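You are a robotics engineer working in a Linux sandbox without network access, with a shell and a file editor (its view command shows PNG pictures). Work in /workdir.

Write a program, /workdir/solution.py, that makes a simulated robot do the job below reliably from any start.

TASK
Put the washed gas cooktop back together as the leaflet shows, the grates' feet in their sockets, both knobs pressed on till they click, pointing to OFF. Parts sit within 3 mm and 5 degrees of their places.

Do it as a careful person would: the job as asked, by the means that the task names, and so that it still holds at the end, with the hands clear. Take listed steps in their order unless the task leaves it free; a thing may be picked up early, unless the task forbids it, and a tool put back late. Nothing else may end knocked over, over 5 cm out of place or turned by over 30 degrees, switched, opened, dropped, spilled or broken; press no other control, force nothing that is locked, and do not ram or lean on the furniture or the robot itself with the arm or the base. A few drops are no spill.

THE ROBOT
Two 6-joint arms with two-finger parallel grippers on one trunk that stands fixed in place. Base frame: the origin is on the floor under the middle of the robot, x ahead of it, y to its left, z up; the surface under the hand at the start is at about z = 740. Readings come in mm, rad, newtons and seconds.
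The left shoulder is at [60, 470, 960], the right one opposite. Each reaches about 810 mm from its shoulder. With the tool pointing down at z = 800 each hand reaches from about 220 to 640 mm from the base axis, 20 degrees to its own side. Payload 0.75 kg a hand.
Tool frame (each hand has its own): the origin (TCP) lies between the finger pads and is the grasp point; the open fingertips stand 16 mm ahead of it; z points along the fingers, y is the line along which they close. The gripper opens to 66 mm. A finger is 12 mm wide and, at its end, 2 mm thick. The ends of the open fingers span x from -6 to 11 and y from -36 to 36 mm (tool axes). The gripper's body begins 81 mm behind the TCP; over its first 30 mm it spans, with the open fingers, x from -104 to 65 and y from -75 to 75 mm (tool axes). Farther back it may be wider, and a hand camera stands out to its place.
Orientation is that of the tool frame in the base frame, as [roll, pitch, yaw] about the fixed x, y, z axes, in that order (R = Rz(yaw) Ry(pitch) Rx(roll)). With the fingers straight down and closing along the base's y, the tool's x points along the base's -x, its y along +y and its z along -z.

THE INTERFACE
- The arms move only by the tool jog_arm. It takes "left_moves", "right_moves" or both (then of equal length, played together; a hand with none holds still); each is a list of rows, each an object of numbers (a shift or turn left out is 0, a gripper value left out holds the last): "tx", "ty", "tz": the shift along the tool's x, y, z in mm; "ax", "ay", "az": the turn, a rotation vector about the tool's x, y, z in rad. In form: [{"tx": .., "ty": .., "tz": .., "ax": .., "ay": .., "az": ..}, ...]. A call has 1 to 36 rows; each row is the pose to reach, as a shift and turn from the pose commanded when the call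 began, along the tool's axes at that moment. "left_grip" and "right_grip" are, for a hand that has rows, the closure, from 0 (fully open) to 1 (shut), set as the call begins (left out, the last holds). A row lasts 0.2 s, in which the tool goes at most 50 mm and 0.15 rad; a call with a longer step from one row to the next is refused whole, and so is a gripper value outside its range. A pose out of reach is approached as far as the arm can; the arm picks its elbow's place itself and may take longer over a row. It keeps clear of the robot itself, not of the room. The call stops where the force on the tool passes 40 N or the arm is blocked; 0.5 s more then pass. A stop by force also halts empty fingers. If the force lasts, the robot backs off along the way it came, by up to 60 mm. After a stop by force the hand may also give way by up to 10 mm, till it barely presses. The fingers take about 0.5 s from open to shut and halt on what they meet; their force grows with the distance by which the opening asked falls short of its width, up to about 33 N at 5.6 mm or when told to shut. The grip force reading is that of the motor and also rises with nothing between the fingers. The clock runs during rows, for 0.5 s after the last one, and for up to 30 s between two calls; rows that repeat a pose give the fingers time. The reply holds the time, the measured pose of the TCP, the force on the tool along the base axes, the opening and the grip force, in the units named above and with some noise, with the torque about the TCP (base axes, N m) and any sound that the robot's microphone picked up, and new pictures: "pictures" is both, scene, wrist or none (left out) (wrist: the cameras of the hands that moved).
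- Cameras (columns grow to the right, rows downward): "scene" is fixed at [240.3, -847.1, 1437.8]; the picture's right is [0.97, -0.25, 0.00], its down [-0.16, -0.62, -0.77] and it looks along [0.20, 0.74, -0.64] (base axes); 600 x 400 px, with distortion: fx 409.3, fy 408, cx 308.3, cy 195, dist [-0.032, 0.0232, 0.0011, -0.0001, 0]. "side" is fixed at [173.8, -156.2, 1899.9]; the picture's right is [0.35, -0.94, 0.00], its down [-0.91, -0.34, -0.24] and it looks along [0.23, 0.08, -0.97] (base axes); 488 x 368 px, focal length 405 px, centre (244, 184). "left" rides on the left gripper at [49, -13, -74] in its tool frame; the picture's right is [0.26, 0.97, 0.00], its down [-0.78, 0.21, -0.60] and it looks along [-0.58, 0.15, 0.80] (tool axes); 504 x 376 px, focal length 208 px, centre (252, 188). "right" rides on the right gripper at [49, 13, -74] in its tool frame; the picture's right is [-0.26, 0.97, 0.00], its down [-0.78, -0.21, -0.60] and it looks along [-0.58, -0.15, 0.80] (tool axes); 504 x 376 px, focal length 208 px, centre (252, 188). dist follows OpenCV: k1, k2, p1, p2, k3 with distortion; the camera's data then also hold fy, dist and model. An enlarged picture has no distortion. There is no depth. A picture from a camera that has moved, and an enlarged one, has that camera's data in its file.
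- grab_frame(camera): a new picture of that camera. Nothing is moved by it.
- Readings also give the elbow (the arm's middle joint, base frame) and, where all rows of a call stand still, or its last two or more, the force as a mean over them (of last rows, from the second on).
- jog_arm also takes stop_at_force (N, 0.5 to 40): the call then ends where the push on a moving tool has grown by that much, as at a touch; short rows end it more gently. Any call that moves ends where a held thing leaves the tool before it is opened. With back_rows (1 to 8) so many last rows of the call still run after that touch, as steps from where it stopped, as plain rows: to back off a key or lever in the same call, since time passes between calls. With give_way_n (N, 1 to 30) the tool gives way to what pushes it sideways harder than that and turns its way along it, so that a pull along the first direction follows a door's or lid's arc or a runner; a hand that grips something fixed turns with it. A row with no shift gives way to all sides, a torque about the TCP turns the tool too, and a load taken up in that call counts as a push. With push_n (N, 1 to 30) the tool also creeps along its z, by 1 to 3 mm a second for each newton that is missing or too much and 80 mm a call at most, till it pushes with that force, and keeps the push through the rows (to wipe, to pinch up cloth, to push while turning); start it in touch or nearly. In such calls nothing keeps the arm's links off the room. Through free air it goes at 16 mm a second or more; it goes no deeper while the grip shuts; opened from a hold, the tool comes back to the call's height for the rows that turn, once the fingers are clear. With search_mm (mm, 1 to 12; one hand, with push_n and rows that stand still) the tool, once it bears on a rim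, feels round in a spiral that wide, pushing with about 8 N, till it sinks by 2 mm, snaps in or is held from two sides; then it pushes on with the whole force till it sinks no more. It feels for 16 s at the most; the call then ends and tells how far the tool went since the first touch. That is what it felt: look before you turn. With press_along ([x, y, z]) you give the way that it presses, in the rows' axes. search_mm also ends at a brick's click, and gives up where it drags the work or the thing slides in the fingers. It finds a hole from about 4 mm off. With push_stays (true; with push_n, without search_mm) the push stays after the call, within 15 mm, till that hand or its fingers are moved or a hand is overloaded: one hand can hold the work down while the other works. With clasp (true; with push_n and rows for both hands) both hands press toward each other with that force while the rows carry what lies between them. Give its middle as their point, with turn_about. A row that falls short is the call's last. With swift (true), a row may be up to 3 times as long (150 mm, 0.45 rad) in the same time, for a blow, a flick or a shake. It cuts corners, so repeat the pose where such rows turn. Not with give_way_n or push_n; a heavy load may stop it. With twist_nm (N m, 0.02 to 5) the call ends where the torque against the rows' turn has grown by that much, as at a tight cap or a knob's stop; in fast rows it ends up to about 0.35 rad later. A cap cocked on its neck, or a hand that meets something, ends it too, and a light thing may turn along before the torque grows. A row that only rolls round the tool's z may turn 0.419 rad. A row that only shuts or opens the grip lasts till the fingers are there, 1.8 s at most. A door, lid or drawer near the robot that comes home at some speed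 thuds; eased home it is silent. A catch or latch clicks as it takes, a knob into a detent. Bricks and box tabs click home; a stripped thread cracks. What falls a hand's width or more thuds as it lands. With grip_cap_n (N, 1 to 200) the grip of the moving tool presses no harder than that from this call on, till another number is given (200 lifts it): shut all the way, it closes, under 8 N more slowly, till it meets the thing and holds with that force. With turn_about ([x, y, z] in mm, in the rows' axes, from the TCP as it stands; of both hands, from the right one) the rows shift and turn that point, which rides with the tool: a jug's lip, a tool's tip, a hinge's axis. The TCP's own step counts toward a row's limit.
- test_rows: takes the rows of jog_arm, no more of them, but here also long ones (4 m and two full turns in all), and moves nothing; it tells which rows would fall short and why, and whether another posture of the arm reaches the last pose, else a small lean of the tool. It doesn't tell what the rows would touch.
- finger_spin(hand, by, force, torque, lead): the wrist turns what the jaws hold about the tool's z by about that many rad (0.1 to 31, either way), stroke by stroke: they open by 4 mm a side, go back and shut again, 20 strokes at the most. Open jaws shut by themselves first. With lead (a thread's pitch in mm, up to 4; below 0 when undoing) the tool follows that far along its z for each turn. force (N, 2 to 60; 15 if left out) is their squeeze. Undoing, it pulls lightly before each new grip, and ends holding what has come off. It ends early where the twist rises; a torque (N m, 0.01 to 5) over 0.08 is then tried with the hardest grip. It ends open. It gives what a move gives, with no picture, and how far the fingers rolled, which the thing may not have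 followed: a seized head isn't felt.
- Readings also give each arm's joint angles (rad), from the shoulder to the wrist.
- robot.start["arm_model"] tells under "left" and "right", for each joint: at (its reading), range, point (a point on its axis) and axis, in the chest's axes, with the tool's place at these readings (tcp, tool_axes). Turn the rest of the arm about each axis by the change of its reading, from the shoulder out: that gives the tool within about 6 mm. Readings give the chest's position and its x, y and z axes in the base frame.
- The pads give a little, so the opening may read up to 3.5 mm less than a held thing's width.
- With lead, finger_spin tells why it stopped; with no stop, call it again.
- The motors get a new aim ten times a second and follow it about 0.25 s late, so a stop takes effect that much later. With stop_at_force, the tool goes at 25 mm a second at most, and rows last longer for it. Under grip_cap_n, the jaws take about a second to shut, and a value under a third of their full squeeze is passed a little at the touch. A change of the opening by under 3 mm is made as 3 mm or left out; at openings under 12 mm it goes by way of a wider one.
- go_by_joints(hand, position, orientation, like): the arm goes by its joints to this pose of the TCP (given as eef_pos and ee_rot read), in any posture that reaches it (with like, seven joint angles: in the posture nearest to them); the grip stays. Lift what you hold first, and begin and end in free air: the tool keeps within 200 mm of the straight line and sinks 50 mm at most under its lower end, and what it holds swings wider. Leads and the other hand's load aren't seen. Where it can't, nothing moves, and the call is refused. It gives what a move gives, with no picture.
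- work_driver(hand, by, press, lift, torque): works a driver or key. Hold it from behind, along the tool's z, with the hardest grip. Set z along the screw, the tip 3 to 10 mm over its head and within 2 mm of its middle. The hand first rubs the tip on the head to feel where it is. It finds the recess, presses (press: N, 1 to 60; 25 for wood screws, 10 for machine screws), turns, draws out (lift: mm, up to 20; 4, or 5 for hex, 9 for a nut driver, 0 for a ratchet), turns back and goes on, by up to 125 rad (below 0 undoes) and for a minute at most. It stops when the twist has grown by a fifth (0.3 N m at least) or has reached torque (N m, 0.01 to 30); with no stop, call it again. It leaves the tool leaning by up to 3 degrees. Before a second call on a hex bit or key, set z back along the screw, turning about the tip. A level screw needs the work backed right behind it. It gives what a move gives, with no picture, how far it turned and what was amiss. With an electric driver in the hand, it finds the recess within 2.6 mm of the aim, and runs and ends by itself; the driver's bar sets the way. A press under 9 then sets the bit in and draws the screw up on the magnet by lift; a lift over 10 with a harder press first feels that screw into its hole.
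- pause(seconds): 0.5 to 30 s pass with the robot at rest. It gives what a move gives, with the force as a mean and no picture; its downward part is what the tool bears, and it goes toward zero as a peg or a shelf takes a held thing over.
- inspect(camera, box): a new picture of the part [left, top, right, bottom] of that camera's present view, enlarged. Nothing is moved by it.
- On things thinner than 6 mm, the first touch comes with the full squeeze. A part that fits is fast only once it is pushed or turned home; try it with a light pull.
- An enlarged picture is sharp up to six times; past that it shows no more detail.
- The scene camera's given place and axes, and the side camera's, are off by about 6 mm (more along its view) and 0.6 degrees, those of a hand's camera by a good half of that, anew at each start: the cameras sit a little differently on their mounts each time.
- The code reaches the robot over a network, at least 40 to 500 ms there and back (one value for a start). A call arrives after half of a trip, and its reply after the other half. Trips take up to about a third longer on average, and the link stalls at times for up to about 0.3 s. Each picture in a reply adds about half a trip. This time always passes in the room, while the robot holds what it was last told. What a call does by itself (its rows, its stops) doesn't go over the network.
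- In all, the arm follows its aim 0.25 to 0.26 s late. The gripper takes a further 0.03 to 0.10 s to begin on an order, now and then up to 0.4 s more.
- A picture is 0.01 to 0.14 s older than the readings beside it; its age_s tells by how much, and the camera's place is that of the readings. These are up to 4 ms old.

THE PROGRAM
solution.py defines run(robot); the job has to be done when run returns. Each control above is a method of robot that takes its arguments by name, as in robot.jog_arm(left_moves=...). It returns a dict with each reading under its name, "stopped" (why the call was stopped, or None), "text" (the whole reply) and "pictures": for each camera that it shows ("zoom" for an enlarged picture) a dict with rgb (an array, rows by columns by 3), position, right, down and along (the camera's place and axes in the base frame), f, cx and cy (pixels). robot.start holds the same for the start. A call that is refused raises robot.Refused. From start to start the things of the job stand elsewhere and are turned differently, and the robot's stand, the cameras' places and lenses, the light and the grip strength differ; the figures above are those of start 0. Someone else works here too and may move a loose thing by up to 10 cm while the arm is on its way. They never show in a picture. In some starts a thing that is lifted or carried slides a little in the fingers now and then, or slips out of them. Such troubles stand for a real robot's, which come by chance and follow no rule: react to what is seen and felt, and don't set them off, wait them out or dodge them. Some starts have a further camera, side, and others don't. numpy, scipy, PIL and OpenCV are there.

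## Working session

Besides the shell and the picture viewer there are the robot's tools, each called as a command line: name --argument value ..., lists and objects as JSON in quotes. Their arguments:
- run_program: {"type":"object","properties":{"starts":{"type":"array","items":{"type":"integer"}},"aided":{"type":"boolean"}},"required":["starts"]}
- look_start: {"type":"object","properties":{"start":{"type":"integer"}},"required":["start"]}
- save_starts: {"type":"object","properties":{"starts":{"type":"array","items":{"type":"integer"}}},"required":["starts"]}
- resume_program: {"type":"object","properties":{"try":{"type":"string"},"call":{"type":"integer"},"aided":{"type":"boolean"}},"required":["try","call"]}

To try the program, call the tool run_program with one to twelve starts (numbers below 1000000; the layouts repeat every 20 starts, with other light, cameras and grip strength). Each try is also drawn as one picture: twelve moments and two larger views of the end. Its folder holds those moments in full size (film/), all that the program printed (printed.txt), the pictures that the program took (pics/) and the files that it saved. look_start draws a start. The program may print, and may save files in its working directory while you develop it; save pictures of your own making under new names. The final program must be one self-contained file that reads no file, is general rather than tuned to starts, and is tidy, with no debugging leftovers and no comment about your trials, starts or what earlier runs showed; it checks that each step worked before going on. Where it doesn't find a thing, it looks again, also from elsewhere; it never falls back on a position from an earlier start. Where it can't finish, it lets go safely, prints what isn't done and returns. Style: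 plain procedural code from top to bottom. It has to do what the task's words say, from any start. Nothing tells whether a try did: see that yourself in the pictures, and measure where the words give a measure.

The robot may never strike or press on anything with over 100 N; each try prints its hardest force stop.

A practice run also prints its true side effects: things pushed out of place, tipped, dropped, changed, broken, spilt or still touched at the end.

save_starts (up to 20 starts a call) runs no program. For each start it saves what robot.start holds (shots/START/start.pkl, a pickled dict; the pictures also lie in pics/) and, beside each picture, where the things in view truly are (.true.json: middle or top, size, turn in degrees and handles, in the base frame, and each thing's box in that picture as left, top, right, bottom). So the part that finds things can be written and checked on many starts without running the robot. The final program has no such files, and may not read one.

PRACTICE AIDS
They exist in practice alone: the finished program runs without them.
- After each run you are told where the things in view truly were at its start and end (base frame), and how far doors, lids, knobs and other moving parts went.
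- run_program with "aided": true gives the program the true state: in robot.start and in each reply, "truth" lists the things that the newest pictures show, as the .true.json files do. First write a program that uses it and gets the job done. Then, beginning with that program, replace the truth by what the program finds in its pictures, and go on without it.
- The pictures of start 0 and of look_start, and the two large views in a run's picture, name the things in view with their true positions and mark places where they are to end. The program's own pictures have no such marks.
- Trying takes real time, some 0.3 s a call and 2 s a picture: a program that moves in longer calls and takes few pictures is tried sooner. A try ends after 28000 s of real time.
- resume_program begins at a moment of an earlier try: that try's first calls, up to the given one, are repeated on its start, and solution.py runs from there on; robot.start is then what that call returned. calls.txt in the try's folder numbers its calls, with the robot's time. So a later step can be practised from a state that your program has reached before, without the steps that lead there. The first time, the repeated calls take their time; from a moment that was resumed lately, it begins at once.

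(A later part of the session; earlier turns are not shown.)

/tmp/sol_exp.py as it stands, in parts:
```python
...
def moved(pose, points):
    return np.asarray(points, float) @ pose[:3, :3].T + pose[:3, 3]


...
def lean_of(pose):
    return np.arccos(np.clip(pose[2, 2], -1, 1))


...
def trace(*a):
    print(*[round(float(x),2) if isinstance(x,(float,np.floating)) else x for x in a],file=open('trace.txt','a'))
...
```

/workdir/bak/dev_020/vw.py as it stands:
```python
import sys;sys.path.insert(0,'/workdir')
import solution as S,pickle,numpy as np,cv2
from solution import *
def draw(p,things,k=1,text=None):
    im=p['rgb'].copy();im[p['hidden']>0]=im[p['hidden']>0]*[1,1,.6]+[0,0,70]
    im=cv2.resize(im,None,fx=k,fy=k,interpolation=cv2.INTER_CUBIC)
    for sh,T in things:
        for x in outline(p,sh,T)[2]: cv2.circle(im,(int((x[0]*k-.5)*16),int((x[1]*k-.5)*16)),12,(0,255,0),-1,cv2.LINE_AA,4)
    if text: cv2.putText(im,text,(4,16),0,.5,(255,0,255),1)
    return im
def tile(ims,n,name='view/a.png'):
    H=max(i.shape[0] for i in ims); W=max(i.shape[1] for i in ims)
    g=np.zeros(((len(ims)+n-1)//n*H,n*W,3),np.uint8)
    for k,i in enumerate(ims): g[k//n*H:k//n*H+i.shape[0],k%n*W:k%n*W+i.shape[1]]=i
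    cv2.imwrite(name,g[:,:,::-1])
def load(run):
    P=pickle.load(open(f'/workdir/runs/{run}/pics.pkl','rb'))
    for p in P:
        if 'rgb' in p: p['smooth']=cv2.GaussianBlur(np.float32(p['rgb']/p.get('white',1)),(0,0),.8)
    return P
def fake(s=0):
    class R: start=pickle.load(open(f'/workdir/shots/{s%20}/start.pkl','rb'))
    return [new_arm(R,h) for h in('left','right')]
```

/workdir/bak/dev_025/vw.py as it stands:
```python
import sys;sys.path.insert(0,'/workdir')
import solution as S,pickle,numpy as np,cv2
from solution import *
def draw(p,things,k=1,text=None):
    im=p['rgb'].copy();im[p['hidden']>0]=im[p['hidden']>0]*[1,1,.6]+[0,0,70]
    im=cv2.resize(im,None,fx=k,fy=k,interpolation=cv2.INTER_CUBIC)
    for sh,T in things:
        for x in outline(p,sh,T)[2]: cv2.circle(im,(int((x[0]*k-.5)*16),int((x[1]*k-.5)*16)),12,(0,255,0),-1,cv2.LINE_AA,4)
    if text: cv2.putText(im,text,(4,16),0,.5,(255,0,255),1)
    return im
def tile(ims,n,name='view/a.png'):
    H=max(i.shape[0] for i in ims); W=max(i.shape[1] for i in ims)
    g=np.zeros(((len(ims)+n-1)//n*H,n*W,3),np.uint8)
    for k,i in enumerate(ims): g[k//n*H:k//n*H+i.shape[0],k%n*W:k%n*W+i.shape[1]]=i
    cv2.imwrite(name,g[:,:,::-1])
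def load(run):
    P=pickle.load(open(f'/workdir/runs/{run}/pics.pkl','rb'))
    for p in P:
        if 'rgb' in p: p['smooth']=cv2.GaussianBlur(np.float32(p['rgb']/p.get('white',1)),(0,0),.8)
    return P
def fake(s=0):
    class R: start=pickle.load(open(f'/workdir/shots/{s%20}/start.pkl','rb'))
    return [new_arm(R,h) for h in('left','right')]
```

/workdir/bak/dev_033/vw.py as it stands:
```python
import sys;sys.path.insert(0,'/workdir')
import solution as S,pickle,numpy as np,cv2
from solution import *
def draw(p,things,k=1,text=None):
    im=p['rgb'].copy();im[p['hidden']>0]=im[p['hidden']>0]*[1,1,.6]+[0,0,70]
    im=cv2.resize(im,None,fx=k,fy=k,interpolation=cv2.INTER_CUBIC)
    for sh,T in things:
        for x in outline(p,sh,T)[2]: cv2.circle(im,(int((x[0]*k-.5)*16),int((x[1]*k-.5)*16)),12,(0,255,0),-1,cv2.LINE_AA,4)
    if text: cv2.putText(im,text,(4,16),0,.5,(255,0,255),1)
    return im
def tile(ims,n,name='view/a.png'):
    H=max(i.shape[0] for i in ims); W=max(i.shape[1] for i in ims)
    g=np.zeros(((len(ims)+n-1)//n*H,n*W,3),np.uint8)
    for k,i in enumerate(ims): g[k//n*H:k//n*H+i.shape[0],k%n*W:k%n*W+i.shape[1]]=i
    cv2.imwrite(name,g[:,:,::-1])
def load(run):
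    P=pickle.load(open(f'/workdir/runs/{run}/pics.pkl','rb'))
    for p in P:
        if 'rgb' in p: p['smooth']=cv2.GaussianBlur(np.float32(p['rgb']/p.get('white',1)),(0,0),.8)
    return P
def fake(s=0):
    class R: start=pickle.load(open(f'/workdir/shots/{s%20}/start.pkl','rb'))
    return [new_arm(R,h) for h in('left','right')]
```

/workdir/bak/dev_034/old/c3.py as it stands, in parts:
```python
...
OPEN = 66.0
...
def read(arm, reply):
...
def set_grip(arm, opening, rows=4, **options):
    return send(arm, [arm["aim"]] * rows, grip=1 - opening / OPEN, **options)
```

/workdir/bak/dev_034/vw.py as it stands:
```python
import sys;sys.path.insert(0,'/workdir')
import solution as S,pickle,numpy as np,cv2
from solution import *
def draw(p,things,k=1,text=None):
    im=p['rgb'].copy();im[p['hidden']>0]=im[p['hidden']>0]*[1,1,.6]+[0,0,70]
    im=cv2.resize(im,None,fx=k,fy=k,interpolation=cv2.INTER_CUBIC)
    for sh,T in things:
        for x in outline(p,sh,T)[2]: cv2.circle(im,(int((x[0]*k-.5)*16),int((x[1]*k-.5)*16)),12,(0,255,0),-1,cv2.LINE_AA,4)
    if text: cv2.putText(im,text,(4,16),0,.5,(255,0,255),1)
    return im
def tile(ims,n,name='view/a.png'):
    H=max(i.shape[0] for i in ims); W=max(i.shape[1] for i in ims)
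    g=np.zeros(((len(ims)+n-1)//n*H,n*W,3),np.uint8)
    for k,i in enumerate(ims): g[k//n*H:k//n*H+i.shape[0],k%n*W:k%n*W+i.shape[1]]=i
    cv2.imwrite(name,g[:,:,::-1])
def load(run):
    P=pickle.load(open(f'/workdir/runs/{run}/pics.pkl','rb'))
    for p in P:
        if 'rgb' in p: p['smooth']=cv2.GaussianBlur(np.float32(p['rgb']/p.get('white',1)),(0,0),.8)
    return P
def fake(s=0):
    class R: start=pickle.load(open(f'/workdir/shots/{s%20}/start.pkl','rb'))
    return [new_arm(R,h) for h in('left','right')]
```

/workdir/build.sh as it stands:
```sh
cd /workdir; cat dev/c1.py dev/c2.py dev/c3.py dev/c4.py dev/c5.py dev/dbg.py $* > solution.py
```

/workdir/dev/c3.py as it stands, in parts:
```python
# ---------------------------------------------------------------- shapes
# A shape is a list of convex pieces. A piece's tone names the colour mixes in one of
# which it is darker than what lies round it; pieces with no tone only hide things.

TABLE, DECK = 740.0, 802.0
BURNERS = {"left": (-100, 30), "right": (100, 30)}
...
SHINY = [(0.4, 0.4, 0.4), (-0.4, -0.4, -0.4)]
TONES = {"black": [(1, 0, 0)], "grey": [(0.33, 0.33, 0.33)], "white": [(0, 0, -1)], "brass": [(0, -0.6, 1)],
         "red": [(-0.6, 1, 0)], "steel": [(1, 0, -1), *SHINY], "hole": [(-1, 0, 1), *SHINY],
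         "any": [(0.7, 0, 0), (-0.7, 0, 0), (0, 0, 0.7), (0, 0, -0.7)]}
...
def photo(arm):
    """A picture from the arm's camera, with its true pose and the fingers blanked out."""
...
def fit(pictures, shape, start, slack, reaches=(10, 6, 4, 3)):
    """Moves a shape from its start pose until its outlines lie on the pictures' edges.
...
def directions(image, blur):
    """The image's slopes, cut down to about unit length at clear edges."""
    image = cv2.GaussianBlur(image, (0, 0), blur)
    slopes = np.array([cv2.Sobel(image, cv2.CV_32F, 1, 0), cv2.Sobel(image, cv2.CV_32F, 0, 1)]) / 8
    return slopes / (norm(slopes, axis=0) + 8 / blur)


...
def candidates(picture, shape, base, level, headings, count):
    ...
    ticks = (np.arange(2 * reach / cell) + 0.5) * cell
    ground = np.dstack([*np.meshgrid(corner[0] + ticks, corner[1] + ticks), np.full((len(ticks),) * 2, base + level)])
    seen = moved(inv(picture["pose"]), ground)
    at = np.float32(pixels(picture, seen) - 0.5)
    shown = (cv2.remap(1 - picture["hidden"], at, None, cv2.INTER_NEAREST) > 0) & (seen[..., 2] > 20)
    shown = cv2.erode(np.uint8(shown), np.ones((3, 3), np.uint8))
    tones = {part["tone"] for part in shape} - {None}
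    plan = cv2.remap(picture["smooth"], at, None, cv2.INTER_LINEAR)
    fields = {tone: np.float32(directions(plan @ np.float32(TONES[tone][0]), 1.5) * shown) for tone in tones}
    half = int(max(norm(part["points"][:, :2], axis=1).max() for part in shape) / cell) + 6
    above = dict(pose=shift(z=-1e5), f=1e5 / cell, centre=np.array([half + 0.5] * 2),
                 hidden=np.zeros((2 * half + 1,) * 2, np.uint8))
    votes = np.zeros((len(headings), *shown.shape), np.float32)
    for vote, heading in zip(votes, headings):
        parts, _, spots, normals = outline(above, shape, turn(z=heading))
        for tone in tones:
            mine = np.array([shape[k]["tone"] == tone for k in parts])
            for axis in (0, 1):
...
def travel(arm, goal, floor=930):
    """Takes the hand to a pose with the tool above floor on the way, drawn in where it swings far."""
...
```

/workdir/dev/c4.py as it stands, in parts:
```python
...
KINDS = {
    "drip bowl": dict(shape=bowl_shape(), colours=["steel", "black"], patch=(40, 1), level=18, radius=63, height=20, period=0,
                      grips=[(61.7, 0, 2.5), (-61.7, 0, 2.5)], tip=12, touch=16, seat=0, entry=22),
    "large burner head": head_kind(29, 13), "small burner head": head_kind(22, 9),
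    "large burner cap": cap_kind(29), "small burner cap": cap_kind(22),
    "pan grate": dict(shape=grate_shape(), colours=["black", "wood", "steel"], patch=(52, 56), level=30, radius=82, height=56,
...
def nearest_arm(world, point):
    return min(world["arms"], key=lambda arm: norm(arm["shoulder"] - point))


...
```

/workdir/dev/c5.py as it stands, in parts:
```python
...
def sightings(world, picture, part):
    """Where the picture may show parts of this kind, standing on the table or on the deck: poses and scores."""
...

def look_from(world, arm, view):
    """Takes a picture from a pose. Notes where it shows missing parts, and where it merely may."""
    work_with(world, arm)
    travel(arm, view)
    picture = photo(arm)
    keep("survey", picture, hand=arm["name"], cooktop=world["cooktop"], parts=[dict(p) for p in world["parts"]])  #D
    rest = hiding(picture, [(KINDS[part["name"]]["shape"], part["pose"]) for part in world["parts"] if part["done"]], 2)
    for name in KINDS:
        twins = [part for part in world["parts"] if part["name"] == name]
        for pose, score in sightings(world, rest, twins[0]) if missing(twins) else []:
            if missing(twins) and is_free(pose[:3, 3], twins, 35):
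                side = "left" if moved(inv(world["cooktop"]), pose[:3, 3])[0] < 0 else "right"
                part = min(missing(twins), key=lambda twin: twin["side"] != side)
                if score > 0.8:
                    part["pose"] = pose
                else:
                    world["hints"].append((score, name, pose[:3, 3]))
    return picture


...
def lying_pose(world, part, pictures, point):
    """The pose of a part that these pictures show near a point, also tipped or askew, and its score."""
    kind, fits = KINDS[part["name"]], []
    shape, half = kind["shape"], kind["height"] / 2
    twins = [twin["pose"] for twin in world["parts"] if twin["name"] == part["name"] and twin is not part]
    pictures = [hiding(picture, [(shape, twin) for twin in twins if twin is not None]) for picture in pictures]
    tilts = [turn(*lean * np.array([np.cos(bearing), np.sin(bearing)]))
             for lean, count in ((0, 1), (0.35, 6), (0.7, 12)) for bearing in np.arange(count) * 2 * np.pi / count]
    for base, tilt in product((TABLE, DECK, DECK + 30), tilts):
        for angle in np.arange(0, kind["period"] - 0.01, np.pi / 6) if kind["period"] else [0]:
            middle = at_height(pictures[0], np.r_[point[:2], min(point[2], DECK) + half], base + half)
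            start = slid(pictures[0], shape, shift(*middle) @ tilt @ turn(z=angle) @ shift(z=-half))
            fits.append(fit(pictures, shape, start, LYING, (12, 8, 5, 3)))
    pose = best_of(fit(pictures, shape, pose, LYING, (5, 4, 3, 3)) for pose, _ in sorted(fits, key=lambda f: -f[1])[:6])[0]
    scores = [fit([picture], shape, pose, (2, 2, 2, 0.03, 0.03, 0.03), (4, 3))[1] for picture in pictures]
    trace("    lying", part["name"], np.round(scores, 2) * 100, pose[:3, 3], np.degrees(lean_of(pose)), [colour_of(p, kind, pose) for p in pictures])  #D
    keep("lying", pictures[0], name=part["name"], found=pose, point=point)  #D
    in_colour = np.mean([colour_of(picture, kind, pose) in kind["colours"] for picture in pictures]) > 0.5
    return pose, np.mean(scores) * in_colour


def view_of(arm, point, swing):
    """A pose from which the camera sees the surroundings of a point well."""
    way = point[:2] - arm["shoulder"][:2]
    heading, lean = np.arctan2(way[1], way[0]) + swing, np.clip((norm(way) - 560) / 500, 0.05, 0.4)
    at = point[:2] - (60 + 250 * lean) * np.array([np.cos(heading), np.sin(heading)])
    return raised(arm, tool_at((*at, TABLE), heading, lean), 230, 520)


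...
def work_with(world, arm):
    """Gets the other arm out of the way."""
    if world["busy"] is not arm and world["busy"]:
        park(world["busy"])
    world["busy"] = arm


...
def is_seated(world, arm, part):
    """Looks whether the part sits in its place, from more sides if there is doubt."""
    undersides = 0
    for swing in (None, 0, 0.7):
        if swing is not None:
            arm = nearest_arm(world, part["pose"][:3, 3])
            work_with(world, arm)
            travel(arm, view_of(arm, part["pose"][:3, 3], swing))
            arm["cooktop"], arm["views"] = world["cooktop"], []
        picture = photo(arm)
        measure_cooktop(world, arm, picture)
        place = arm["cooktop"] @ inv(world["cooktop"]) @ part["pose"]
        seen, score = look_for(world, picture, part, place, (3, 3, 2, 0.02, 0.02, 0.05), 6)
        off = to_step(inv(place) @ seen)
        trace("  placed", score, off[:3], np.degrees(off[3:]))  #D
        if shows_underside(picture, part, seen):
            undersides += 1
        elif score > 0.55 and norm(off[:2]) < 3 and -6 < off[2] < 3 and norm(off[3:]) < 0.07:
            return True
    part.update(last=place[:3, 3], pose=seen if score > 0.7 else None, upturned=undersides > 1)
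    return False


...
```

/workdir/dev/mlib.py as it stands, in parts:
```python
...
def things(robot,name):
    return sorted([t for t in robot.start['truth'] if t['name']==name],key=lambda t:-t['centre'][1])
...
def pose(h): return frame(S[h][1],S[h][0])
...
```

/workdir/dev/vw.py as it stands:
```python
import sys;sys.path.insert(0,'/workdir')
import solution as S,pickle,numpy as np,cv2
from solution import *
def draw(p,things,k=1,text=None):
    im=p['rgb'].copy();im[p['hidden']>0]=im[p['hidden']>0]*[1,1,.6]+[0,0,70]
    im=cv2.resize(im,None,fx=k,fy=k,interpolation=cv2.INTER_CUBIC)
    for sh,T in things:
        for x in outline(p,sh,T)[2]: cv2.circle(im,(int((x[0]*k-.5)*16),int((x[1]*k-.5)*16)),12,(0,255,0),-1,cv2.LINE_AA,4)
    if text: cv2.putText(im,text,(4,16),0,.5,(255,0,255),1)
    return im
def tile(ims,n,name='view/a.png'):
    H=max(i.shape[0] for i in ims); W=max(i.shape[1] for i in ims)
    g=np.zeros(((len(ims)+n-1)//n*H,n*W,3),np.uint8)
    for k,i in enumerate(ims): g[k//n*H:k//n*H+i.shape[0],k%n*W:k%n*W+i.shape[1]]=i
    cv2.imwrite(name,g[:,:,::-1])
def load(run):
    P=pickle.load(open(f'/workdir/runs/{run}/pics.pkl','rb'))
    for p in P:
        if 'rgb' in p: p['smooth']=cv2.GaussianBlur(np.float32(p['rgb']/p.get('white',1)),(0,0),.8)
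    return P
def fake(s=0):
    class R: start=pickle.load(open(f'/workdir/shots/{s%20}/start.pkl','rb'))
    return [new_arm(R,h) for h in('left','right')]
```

```bash
cd /workdir && grep "lying" runs/02[4-9]*/trace.txt runs/03*/trace.txt | sed 's/trace.txt: *lying//; s/runs.//' | awk '{$1=$1};1' | cut -c1-120
```

```text
024_start16/ drip bowl [65. 79. 80.] [ 524.3 -111.7 818.3] 20.43 ['steel', 'steel', 'steel']
024_start16/ large burner head [32. 39. 48.] [294.6 -76.8 718.6] 32.46 ['wood', 'steel', 'black']
024_start16/ large burner head [29. 29. 50.] [287.9 -75.1 726.4] 28.44 ['steel', 'steel', 'black']
024_start16/ small burner head [29. 44. 75.] [236.1 138.9 761.7] 44.36 ['wood', 'wood', 'brass']
024_start16/ small burner head [42. 56. 96.] [234.9 133.5 749.7] 50.96 ['brass', 'wood', 'brass']
024_start16/ small burner head [24. 54. 74.] [236.6 139.4 762.8] 44.43 ['wood', 'wood', 'brass']
024_start16/ small burner head [42. 54. 83.] [235.1 133.5 749.2] 48.97 ['brass', 'wood', 'brass']
024_start16/ small burner cap [ 82. 97. 100.] [ 542.2 -111. 823.8] 1.26 ['black', 'black', 'black']
024_start16/ burner knob [56. 61. 66.] [529.2 383.4 745.7] 11.05 ['red', 'red', 'red']
024_start16/ burner knob [55. 61. 73.] [526.1 383.6 735.1] 27.66 ['red', 'red', 'red']
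024_start16/ burner knob [45. 54. 61.] [527. 382.6 754.1] 58.11 ['red', 'red', 'wood']
024_start16/ burner knob [46. 58. 80.] [527.5 382.9 734.2] 26.45 ['red', 'red', 'red']
024_start17/ drip bowl [68. 78. 78.] [544.4 -58.5 820.1] 19.84 ['steel', 'steel', 'steel']
024_start17/ burner knob [47. 53. 60.] [436.8 476.1 756.2] 41.03 ['red', 'red', 'red']
024_start17/ burner knob [55. 62. 77.] [435.5 478.4 758.2] 23.21 ['red', 'red', 'red']
024_start17/ burner knob [55. 57. 68.] [439.8 474.9 752.6] 54.26 ['red', 'red', 'red']
024_start17/ burner knob [58. 61. 71.] [436. 477.8 757.1] 21.94 ['red', 'red', 'red']
024_start25/ drip bowl [73. 78. 83.] [ 598.8 -207. 817.5] 20.13 ['steel', 'steel', 'steel']
024_start25/ small burner cap [85. 93. 97.] [ 617.1 -201.9 822.7] 2.81 ['black', 'black', 'black']
024_start25/ burner knob [13. 20. 23.] [585.4 254.5 746.3] 6.98 ['wood', 'wood', 'wood']
024_start25/ burner knob [58. 61. 71.] [319.4 193.5 736.3] 28.09 ['red', 'red', 'red']
024_start25/ burner knob [17. 17. 25.] [580.8 241.3 742.1] 74.79 ['wood', 'wood', 'black']
024_start25/ burner knob [62. 66. 72.] [318.9 193.7 736.5] 26.65 ['red', 'red', 'red']
024_start6/ drip bowl [53. 57. 84.] [553.2 45.5 818.5] 20.73 ['steel', 'steel', 'steel']
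024_start6/ drip bowl [28. 33. 38.] [422.7 -6. 794.5] 34.86 ['steel', 'steel', 'steel']
024_start6/ drip bowl [24. 31. 36.] [429.7 211.2 709.7] 47.39 ['steel', 'steel', 'steel']
024_start6/ drip bowl [24. 30. 46.] [431.4 -12.6 709.4] 43.28 ['steel', 'steel', 'steel']
024_start6/ drip bowl [54. 71. 84.] [708.9 15.5 755.4] 44.8 ['wood', 'wood', 'wood']
024_start6/ drip bowl [49. 57. 88.] [553.1 45. 817.9] 20.45 ['steel', 'steel', 'steel']
024_start6/ drip bowl [24. 28. 49.] [427.5 -40.7 760.4] 47.25 ['steel', 'steel', 'steel']
024_start6/ drip bowl [41. 42. 49.] [546.3 18.7 849. ] 38.61 ['steel', 'steel', 'steel']
024_start6/ drip bowl [41. 47. 54.] [604.9 61.4 813.1] 39.89 ['steel', 'steel', 'steel']
024_start6/ drip bowl [26. 67. 80.] [558.8 277.3 853.5] 31.96 ['steel', 'steel', None]
024_start6/ small burner head [75. 82. 95.] [335. 321. 743.7] 41.41 ['brass', 'brass', 'brass']
024_start6/ small burner cap [59. 83. 92.] [561.2 62.9 836.7] 3.43 ['black', 'black', 'black']
027_start42/ small burner cap [ 95. 100. 100.] [372.2 -38.5 738.9] 1.04 ['black', 'black', 'black']
027_start49/ drip bowl [77. 76. 82.] [388. 315. 737.] 4.68 ['steel', 'steel', 'steel']
027_start49/ small burner head [100. 100. 93.] [441.5 424.6 746.2] 39.74 ['brass', 'brass', 'brass']
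027_start52/ pan grate [100. 100. 100.] [555.6 441. 739.5] 0.24 ['black', 'wood', 'wood']
027_start65/ drip bowl [75. 74. 73.] [438.7 267.5 741.9] 1.75 ['steel', 'steel', 'steel']
027_start65/ pan grate [100. 100. 100.] [569.4 410.1 737.6] 0.87 ['wood', 'wood', 'black']
027_start66/ small burner cap [97. 97. 93.] [487.8 89.7 798. ] 2.11 ['black', 'black', 'black']
027_start66/ pan grate [87. 86. 88.] [544.1 31.1 802.7] 14.58 ['black', 'black', 'steel']
032_start43/ drip bowl [64. 67. 51.] [582.9 117.6 801.2] 0.79 ['steel', 'steel', 'steel']
032_start43/ drip bowl [61. 63. 60.] [582.6 117.6 801.8] 0.8 ['steel', 'steel', 'steel']
032_start43/ small burner head [100. 100. 100.] [385.6 223. 743.6] 39.06 ['brass', 'brass', 'brass']
032_start43/ pan grate [100. 100. 100.] [ 603.5 -373.4 737.9] 0.28 ['steel', 'wood', 'wood']
032_start45/ pan grate [89. 86. 92.] [607.9 -5.5 801. ] 0.13 ['black', 'black', 'black']
032_start45/ pan grate [100. 100. 100.] [ 623.6 -492.8 738.1] 0.35 ['wood', 'black', 'black']
032_start48/ drip bowl [18. 24. 23.] [ 340. -413.8 754.7] 50.4 ['steel', 'steel', 'steel']
032_start51/ drip bowl [27. 26. 22.] [305.4 300.4 846.8] 17.28 ['wood', 'wood', 'wood']
032_start53/ large burner head [ 94. 98. 100.] [ 307.3 -320.7 740.6] 4.37 ['brass', 'brass', 'brass']
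032_start53/ small burner head [90. 95. 90.] [287.8 -10.5 739. ] 2.42 ['brass', 'brass', 'brass']
032_start54/ drip bowl [70. 74. 71.] [ 410.3 -323.5 735.5] 1.2 ['steel', 'steel', 'steel']
032_start58/ pan grate [100. 100. 100.] [765.4 425.4 737.3] 0.37 ['black', 'black', 'black']
032_start62/ drip bowl [79. 80. 94.] [300.5 297.5 737.6] 1.43 ['steel', 'steel', 'steel']
032_start62/ pan grate [100. 100. 100.] [534.4 305.7 740.1] 0.2 ['wood', 'wood', 'wood']
032_start63/ burner knob [100. 100. 100.] [453.9 560.7 739.3] 0.99 ['red', 'red', 'red']
033_start64/ small burner head [100. 100. 100.] [266.3 71.1 742.5] 40.51 ['brass', 'brass', 'brass']
033_start67/ large burner head [100. 100. 100.] [ 316.1 -189.3 738.5] 0.39 ['brass', 'brass', 'brass']
033_start67/ pan grate [28. 37. 59.] [ 583.7 -177. 823.9] 36.19 ['steel', 'steel', 'steel']
033_start67/ pan grate [52. 40. 58.] [985.7 529.5 706.9] 19.64 ['steel', 'steel', 'steel']
033_start67/ pan grate [100. 100. 99.] [ 517.3 -204.8 775.7] 19.03 ['steel', 'steel', 'steel']
033_start71/ drip bowl [74. 74. 74.] [324.3 295. 736.7] 0.52 ['steel', 'steel', 'steel']
033_start74/ large burner cap [100. 100. 100.] [307.9 45.8 738.2] 1.9 ['black', 'black', 'black']
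035_start10/ large burner head [100. 100. 100.] [ 344.2 -122. 738.8] 2.37 ['brass', 'brass', 'brass']
035_start10/ pan grate [57. 25. 59.] [513.6 95.4 794.5] 5.45 ['black', 'steel', 'steel']
035_start10/ pan grate [98. 98. 99.] [511.7 153.5 771.8] 24.44 ['black', 'wood', 'steel']
035_start16/ small burner head [100. 100. 96.] [280.8 152.5 745.1] 41.73 ['brass', 'brass', 'brass']
035_start66/ drip bowl [56. 57. 57.] [560.9 249.9 802.4] 1.2 ['steel', 'steel', 'steel']
035_start66/ drip bowl [94. 54. 58.] [763.7 43. 698. ] 46.4 ['wood', 'wood', 'steel']
035_start66/ drip bowl [50. 58. 81.] [770.7 38. 790.9] 37.97 ['steel', 'steel', 'steel']
035_start66/ drip bowl [71. 67. 0.] [807.4 9.3 787.9] 35.01 ['steel', 'steel', None]
035_start66/ drip bowl [53. 52. 0.] [684.6 -6.1 762.6] 34.58 ['wood', 'wood', 'steel']
035_start66/ drip bowl [95. 53. 73.] [768.7 -6. 693.1] 46.57 ['wood', 'steel', 'wood']
035_start66/ drip bowl [31. 61. 18.] [ 589.8 -130.5 813.9] 47.45 ['wood', 'wood', 'wood']
035_start66/ drip bowl [44. 25. 38.] [420.3 23.7 731.2] 47.53 ['steel', 'steel', 'steel']
035_start66/ drip bowl [60. 0. 0.] [803.3 38.5 790.1] 34.62 ['steel', 'steel', 'steel']
035_start66/ drip bowl [45. 51. 0.] [684.3 -17. 762.7] 32.59 ['wood', 'wood', 'steel']
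035_start66/ drip bowl [83. 58. 74.] [772.7 32.9 687.2] 48.47 ['wood', 'steel', 'wood']
035_start66/ drip bowl [50. 44. 53.] [810.5 269.3 745.7] 40.77 ['steel', 'steel', 'steel']
035_start66/ drip bowl [70. 89. 35.] [738.2 662.5 863.8] 38.4 ['wood', 'wood', 'wood']
035_start74/ small burner head [ 96. 100. 85.] [380.7 187.5 745.1] 41.38 ['brass', 'brass', 'brass']
035_start74/ large burner cap [100. 100. 100.] [320.4 59.2 737.5] 1.59 ['black', 'black', 'black']
035_start79/ pan grate [100. 100. 100.] [ 713. -392.2 739.2] 0.07 ['black', 'wood', 'wood']
035_start80/ pan grate [100. 100. 98.] [720.5 328.5 738.3] 0.07 ['black', 'black', 'black']
```

```bash
cd /workdir && cat > dev/a37.py <<'E'
from vw import *
import glob,sys
sh=KINDS['drip bowl']['shape']
for r in sorted(glob.glob('runs/02[4-7]*')+glob.glob('runs/03[235]*')):
    if not any('lying drip' in l for l in open(r+'/trace.txt')): continue
    P=load(r[5:])
    for i,L in enumerate(P):
        if L['tag']=='lying' and L['name']=='drip bowl':
            V=[p for p in P[:i] if p['tag']=='survey'][-3:]
            out=[]
            for form in (sh,sh[:1]+sh[2:]):
                out.append(np.mean([fit([p],form,L['found'],(2,2,2,.03,.03,.03),(4,3))[1] for p in V]))
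            loc=moved(inv(V[0]['cooktop']),L['found'][:3,3])
            low=moved(L['found'],np.vstack([x['points'] for x in sh]))[:,2].min()
            print(r[5:],np.round(np.array(out)*100),loc,round(low),round(np.degrees(lean_of(L['found']))))
E
python3 dev/a37.py
```

```text
024_start16 [75. 86.] [107.4  21.6  16.3] 802 20
024_start17 [75. 77.] [92.3 30.7 18.1] 805 20
024_start25 [78. 84.] [101.   20.2  15.5] 802 20
024_start6 [65. 84.] [103.7  22.6  16.5] 802 21
024_start6 [33. 33.] [ 155.6 -107.8   -7.5] 767 35
024_start6 [30. 30.] [ -61.7 -101.5  -92.3] 670 47
024_start6 [34. 35.] [162.1 -99.1 -92.6] 673 43
024_start6 [70. 65.] [133.3 178.3 -46.6] 718 45
024_start6 [65. 88.] [104.2  22.4  15.9] 802 20
024_start6 [34. 33.] [ 190.2 -102.9  -41.6] 721 47
024_start6 [44. 40.] [130.5  15.7  47. ] 818 39
024_start6 [47. 25.] [87.7 74.3 11.1] 780 40
024_start6 [28. 27.] [-128.1   27.5   51.5] 829 32Traceback (most recent call last):
  File "/workdir/dev/a37.py", line 5, in <module>
    if not any('lying drip' in l for l in open(r+'/trace.txt')): continue
                                          ~~~~^^^^^^^^^^^^^^^^
FileNotFoundError: [Errno 2] No such file or directory: 'runs/025_start17/trace.txt'
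```

```bash
cd /workdir && sed -i "s/02\[4-7\]/027/" dev/a37.py && python3 dev/a37.py
```

```text
027_start49 [79. 92.] [-303.5 -151.7  -65. ] 733 5
027_start65 [74. 87.] [-373.5 -141.1  -60.1] 740 2
032_start43 [61. 69.] [-100.8   29.4   -0.8] 801 1
032_start43 [61. 77.] [-100.8   29.1   -0.2] 801 1
032_start48 [22. 18.] [ 424.6 -179.   -47.3] 713 50
032_start51 [25. 23.] [-267.9 -266.3   44.8] 833 17
032_start54 [72. 91.] [ 355.3 -149.5  -66.5] 735 1
032_start62 [84. 91.] [-342.8 -248.4  -64.4] 736 1
033_start71 [74. 95.] [-265.9 -246.2  -65.3] 736 1
035_start66 [57. 82.] [-100.7   29.1    0.4] 801 1
035_start66 [69. 61.] [ 105.6  232.5 -104. ] 659 46
035_start66 [63. 22.] [110.6 239.6 -11.1] 760 38
035_start66 [46. 45.] [139.2 276.3 -14.1] 760 35
035_start66 [35. 37.] [154.9 153.6 -39.4] 735 35
035_start66 [74. 71.] [ 154.6  237.7 -108.9] 654 47
035_start66 [37. 35.] [279.6  59.   11.9] 774 47
035_start66 [36. 39.] [ 125.8 -110.8  -70.8] 692 48
035_start66 [20. 22.] [110.  272.1 -11.9] 763 35
035_start66 [32. 29.] [165.8 153.3 -39.3] 737 33
035_start66 [72. 62.] [ 115.7  241.5 -114.8] 647 48
035_start66 [49. 47.] [-120.8  278.7  -56.3] 712 41
035_start66 [65. 60.] [-513.9  205.4   61.8] 832 38
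```

```bash
cd /workdir && python3 - <<'E'
p='dev/c3.py'; s=open(p).read()
s=s.replace('''"steel": [(1, 0, -1), *SHINY], "hole": [(-1, 0, 1), *SHINY],''','''"steel": [(1, 0, -1), *SHINY], "hole": [(-1, 0, 1), *SHINY[::-1]],''')
s=s.replace('''    fields = {tone: np.float32(directions(plan @ np.float32(TONES[tone][0]), 1.5) * shown) for tone in tones}
''','''    mixes = {tone: TONES[tone][:2][-1 if base == DECK else 0] for tone in tones}
    fields = {tone: np.float32(directions(plan @ np.float32(mixes[tone]), 1.5) * shown) for tone in tones}
''')
s=s.replace('''# A shape is a list of convex pieces. A piece's tone names the colour mixes in one of
# which it is darker than what lies round it; pieces with no tone only hide things.
''','''# A shape is a list of convex pieces. A piece's tone names the colour mixes in one of
# which it is darker than what lies round it: the first suits the table, the second
# the deck. Pieces with no tone only hide things.
''')
open(p,'w').write(s)
p='dev/c5.py'; s=open(p).read()
s=s.replace('''def look_from(world, arm, view):
    """Takes a picture from a pose. Notes where it shows missing parts, and where it merely may."""
    work_with(world, arm)
    travel(arm, view)
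    picture = photo(arm)
''','''def photo_from(world, arm, view):
    """A picture from a pose, with the fingers spread out of the way."""
    work_with(world, arm)
    travel(arm, view)
    if arm["opening"] < OPEN - 5:
        set_grip(arm, OPEN)
    return photo(arm)


def look_from(world, arm, view):
    """Takes a picture from a pose. Notes where it shows missing parts, and where it merely may."""
    picture = photo_from(world, arm, view)
''')
s=s.replace('''    scores = [fit([picture], shape, pose, (2, 2, 2, 0.03, 0.03, 0.03), (4, 3))[1] for picture in pictures]
''','''    plain = shape[:1] + shape[2:] if part["name"] == "drip bowl" else shape  # A rim's two edges blend from here.
    scores = [fit([picture], plain, pose, (2, 2, 2, 0.03, 0.03, 0.03), (4, 3))[1] for picture in pictures]
''')
s=s.replace('''    return pose, np.mean(scores) * in_colour
''','''    u, v, _ = moved(inv(world["cooktop"]), pose[:3, 3])
    on_leaflet = abs(u) < 260 and v > 150
    return pose, np.mean(scores) if in_colour and not on_leaflet and pose[2, 3] > TABLE - 15 else 0
''')
s=s.replace('''        if swing is not None:
            arm = nearest_arm(world, part["pose"][:3, 3])
            work_with(world, arm)
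            travel(arm, view_of(arm, part["pose"][:3, 3], swing))
            arm["cooktop"], arm["views"] = world["cooktop"], []
        picture = photo(arm)
''','''        if swing is None:
            picture = photo(arm)
        else:
            arm = nearest_arm(world, part["pose"][:3, 3])
            picture = photo_from(world, arm, view_of(arm, part["pose"][:3, 3], swing))
            arm["cooktop"], arm["views"] = world["cooktop"], []
''')
open(p,'w').write(s)
E
sh build.sh; cat > dev/a38.py <<'E'
from vw import *
S.trace=lambda *a:None
P=load('035_start66')
for p in P:
    if p['tag']=='survey' and p['t']<400:
        W=dict(cooktop=p['cooktop'])
        print(p['t'],p['hand'],[(np.round(T[:3,3]),round(s,2)) for T,s in sightings(W,p,dict(name='drip bowl')) if s>.4 and T[2,3]>790])
E
python3 dev/a38.py
```

```text
89.4 left []
98.6 left []
105.5 left []
112.5 left []
123.4 right []
131.8 right []
136.8 right []
142.5 right []
149.8 left []
156.4 left []
161.1 left []
167.1 left []
173.4 left []
184.1 right []
237.6 left [(array([560., 250., 802.]), np.float64(0.58))]
241.5 left [(array([561., 250., 802.]), np.float64(0.57))]
246.8 left [(array([561., 250., 802.]), np.float64(0.62))]
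256.9 left []
263.7 left []
268.2 left [(array([559., 251., 802.]), np.float64(0.59)), (array([551., 251., 802.]), np.float64(0.4))]
273.3 left []
282.5 right []
289.0 right []
293.6 right []
298.8 right []
305.8 left []
312.1 left [(array([559., 248., 802.]), np.float64(0.72))]
316.3 left []
322.0 left []
328.1 left [(array([561., 250., 802.]), np.float64(0.55))]
338.8 right []
345.0 right [(array([558., 239., 802.]), np.float64(0.94))]
349.4 right [(array([556., 239., 802.]), np.float64(0.88))]
355.1 right []
361.3 right []
365.8 right []
370.1 right [(array([564., 244., 802.]), np.float64(0.94)), (array([565., 203., 802.]), np.float64(0.77))]
377.3 right []
392.3 left [(array([561., 250., 802.]), np.float64(0.41))]
396.6 left [(array([562., 250., 802.]), np.float64(0.58))]
```

```bash
cd /workdir && cat > dev/a39.py <<'E'
from vw import *
import glob
from multiprocessing import Pool
S.trace=lambda *a:None
def one(r):
    P=load(r[5:]); out=[]
    for p in P:
        if p['tag']=='survey' and not any(q['done'] for q in p['parts']) and p['t']<190:
            W=dict(cooktop=p['cooktop'])
            out+=[round(float(s),2) for T,s in sightings(W,p,dict(name='drip bowl')) if T[2,3]>790]
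    return r[5:],max(out,default=0)
if __name__=='__main__':
    print(Pool(4).map(one,sorted(glob.glob('runs/03[235]*'))))
E
nproc; time python3 dev/a39.py
```

```text
2
[('032_start43', 0), ('032_start44', 0.26), ('032_start45', 0), ('032_start47', 0.35), ('032_start48', 0), ('032_start51', 0.22), ('032_start53', 0.26), ('032_start54', 0), ('032_start58', 0), ('032_start60', 0), ('032_start62', 0), ('032_start63', 0.42), ('033_start64', 0.14), ('033_start67', 0), ('033_start68', 0), ('033_start69', 0), ('033_start70', 0.2), ('033_start71', 0.23), ('033_start72', 0), ('033_start73', 0.22), ('033_start74', 0.32), ('033_start75', 0), ('033_start76', 0), ('033_start77', 0), ('035_start10', 0), ('035_start16', 0), ('035_start66', 0.26), ('035_start74', 0.23), ('035_start78', 0), ('035_start79', 0), ('035_start80', 0), ('035_start81', 0)]
real	0m52.087s
user	1m25.244s
sys	0m15.440s
```

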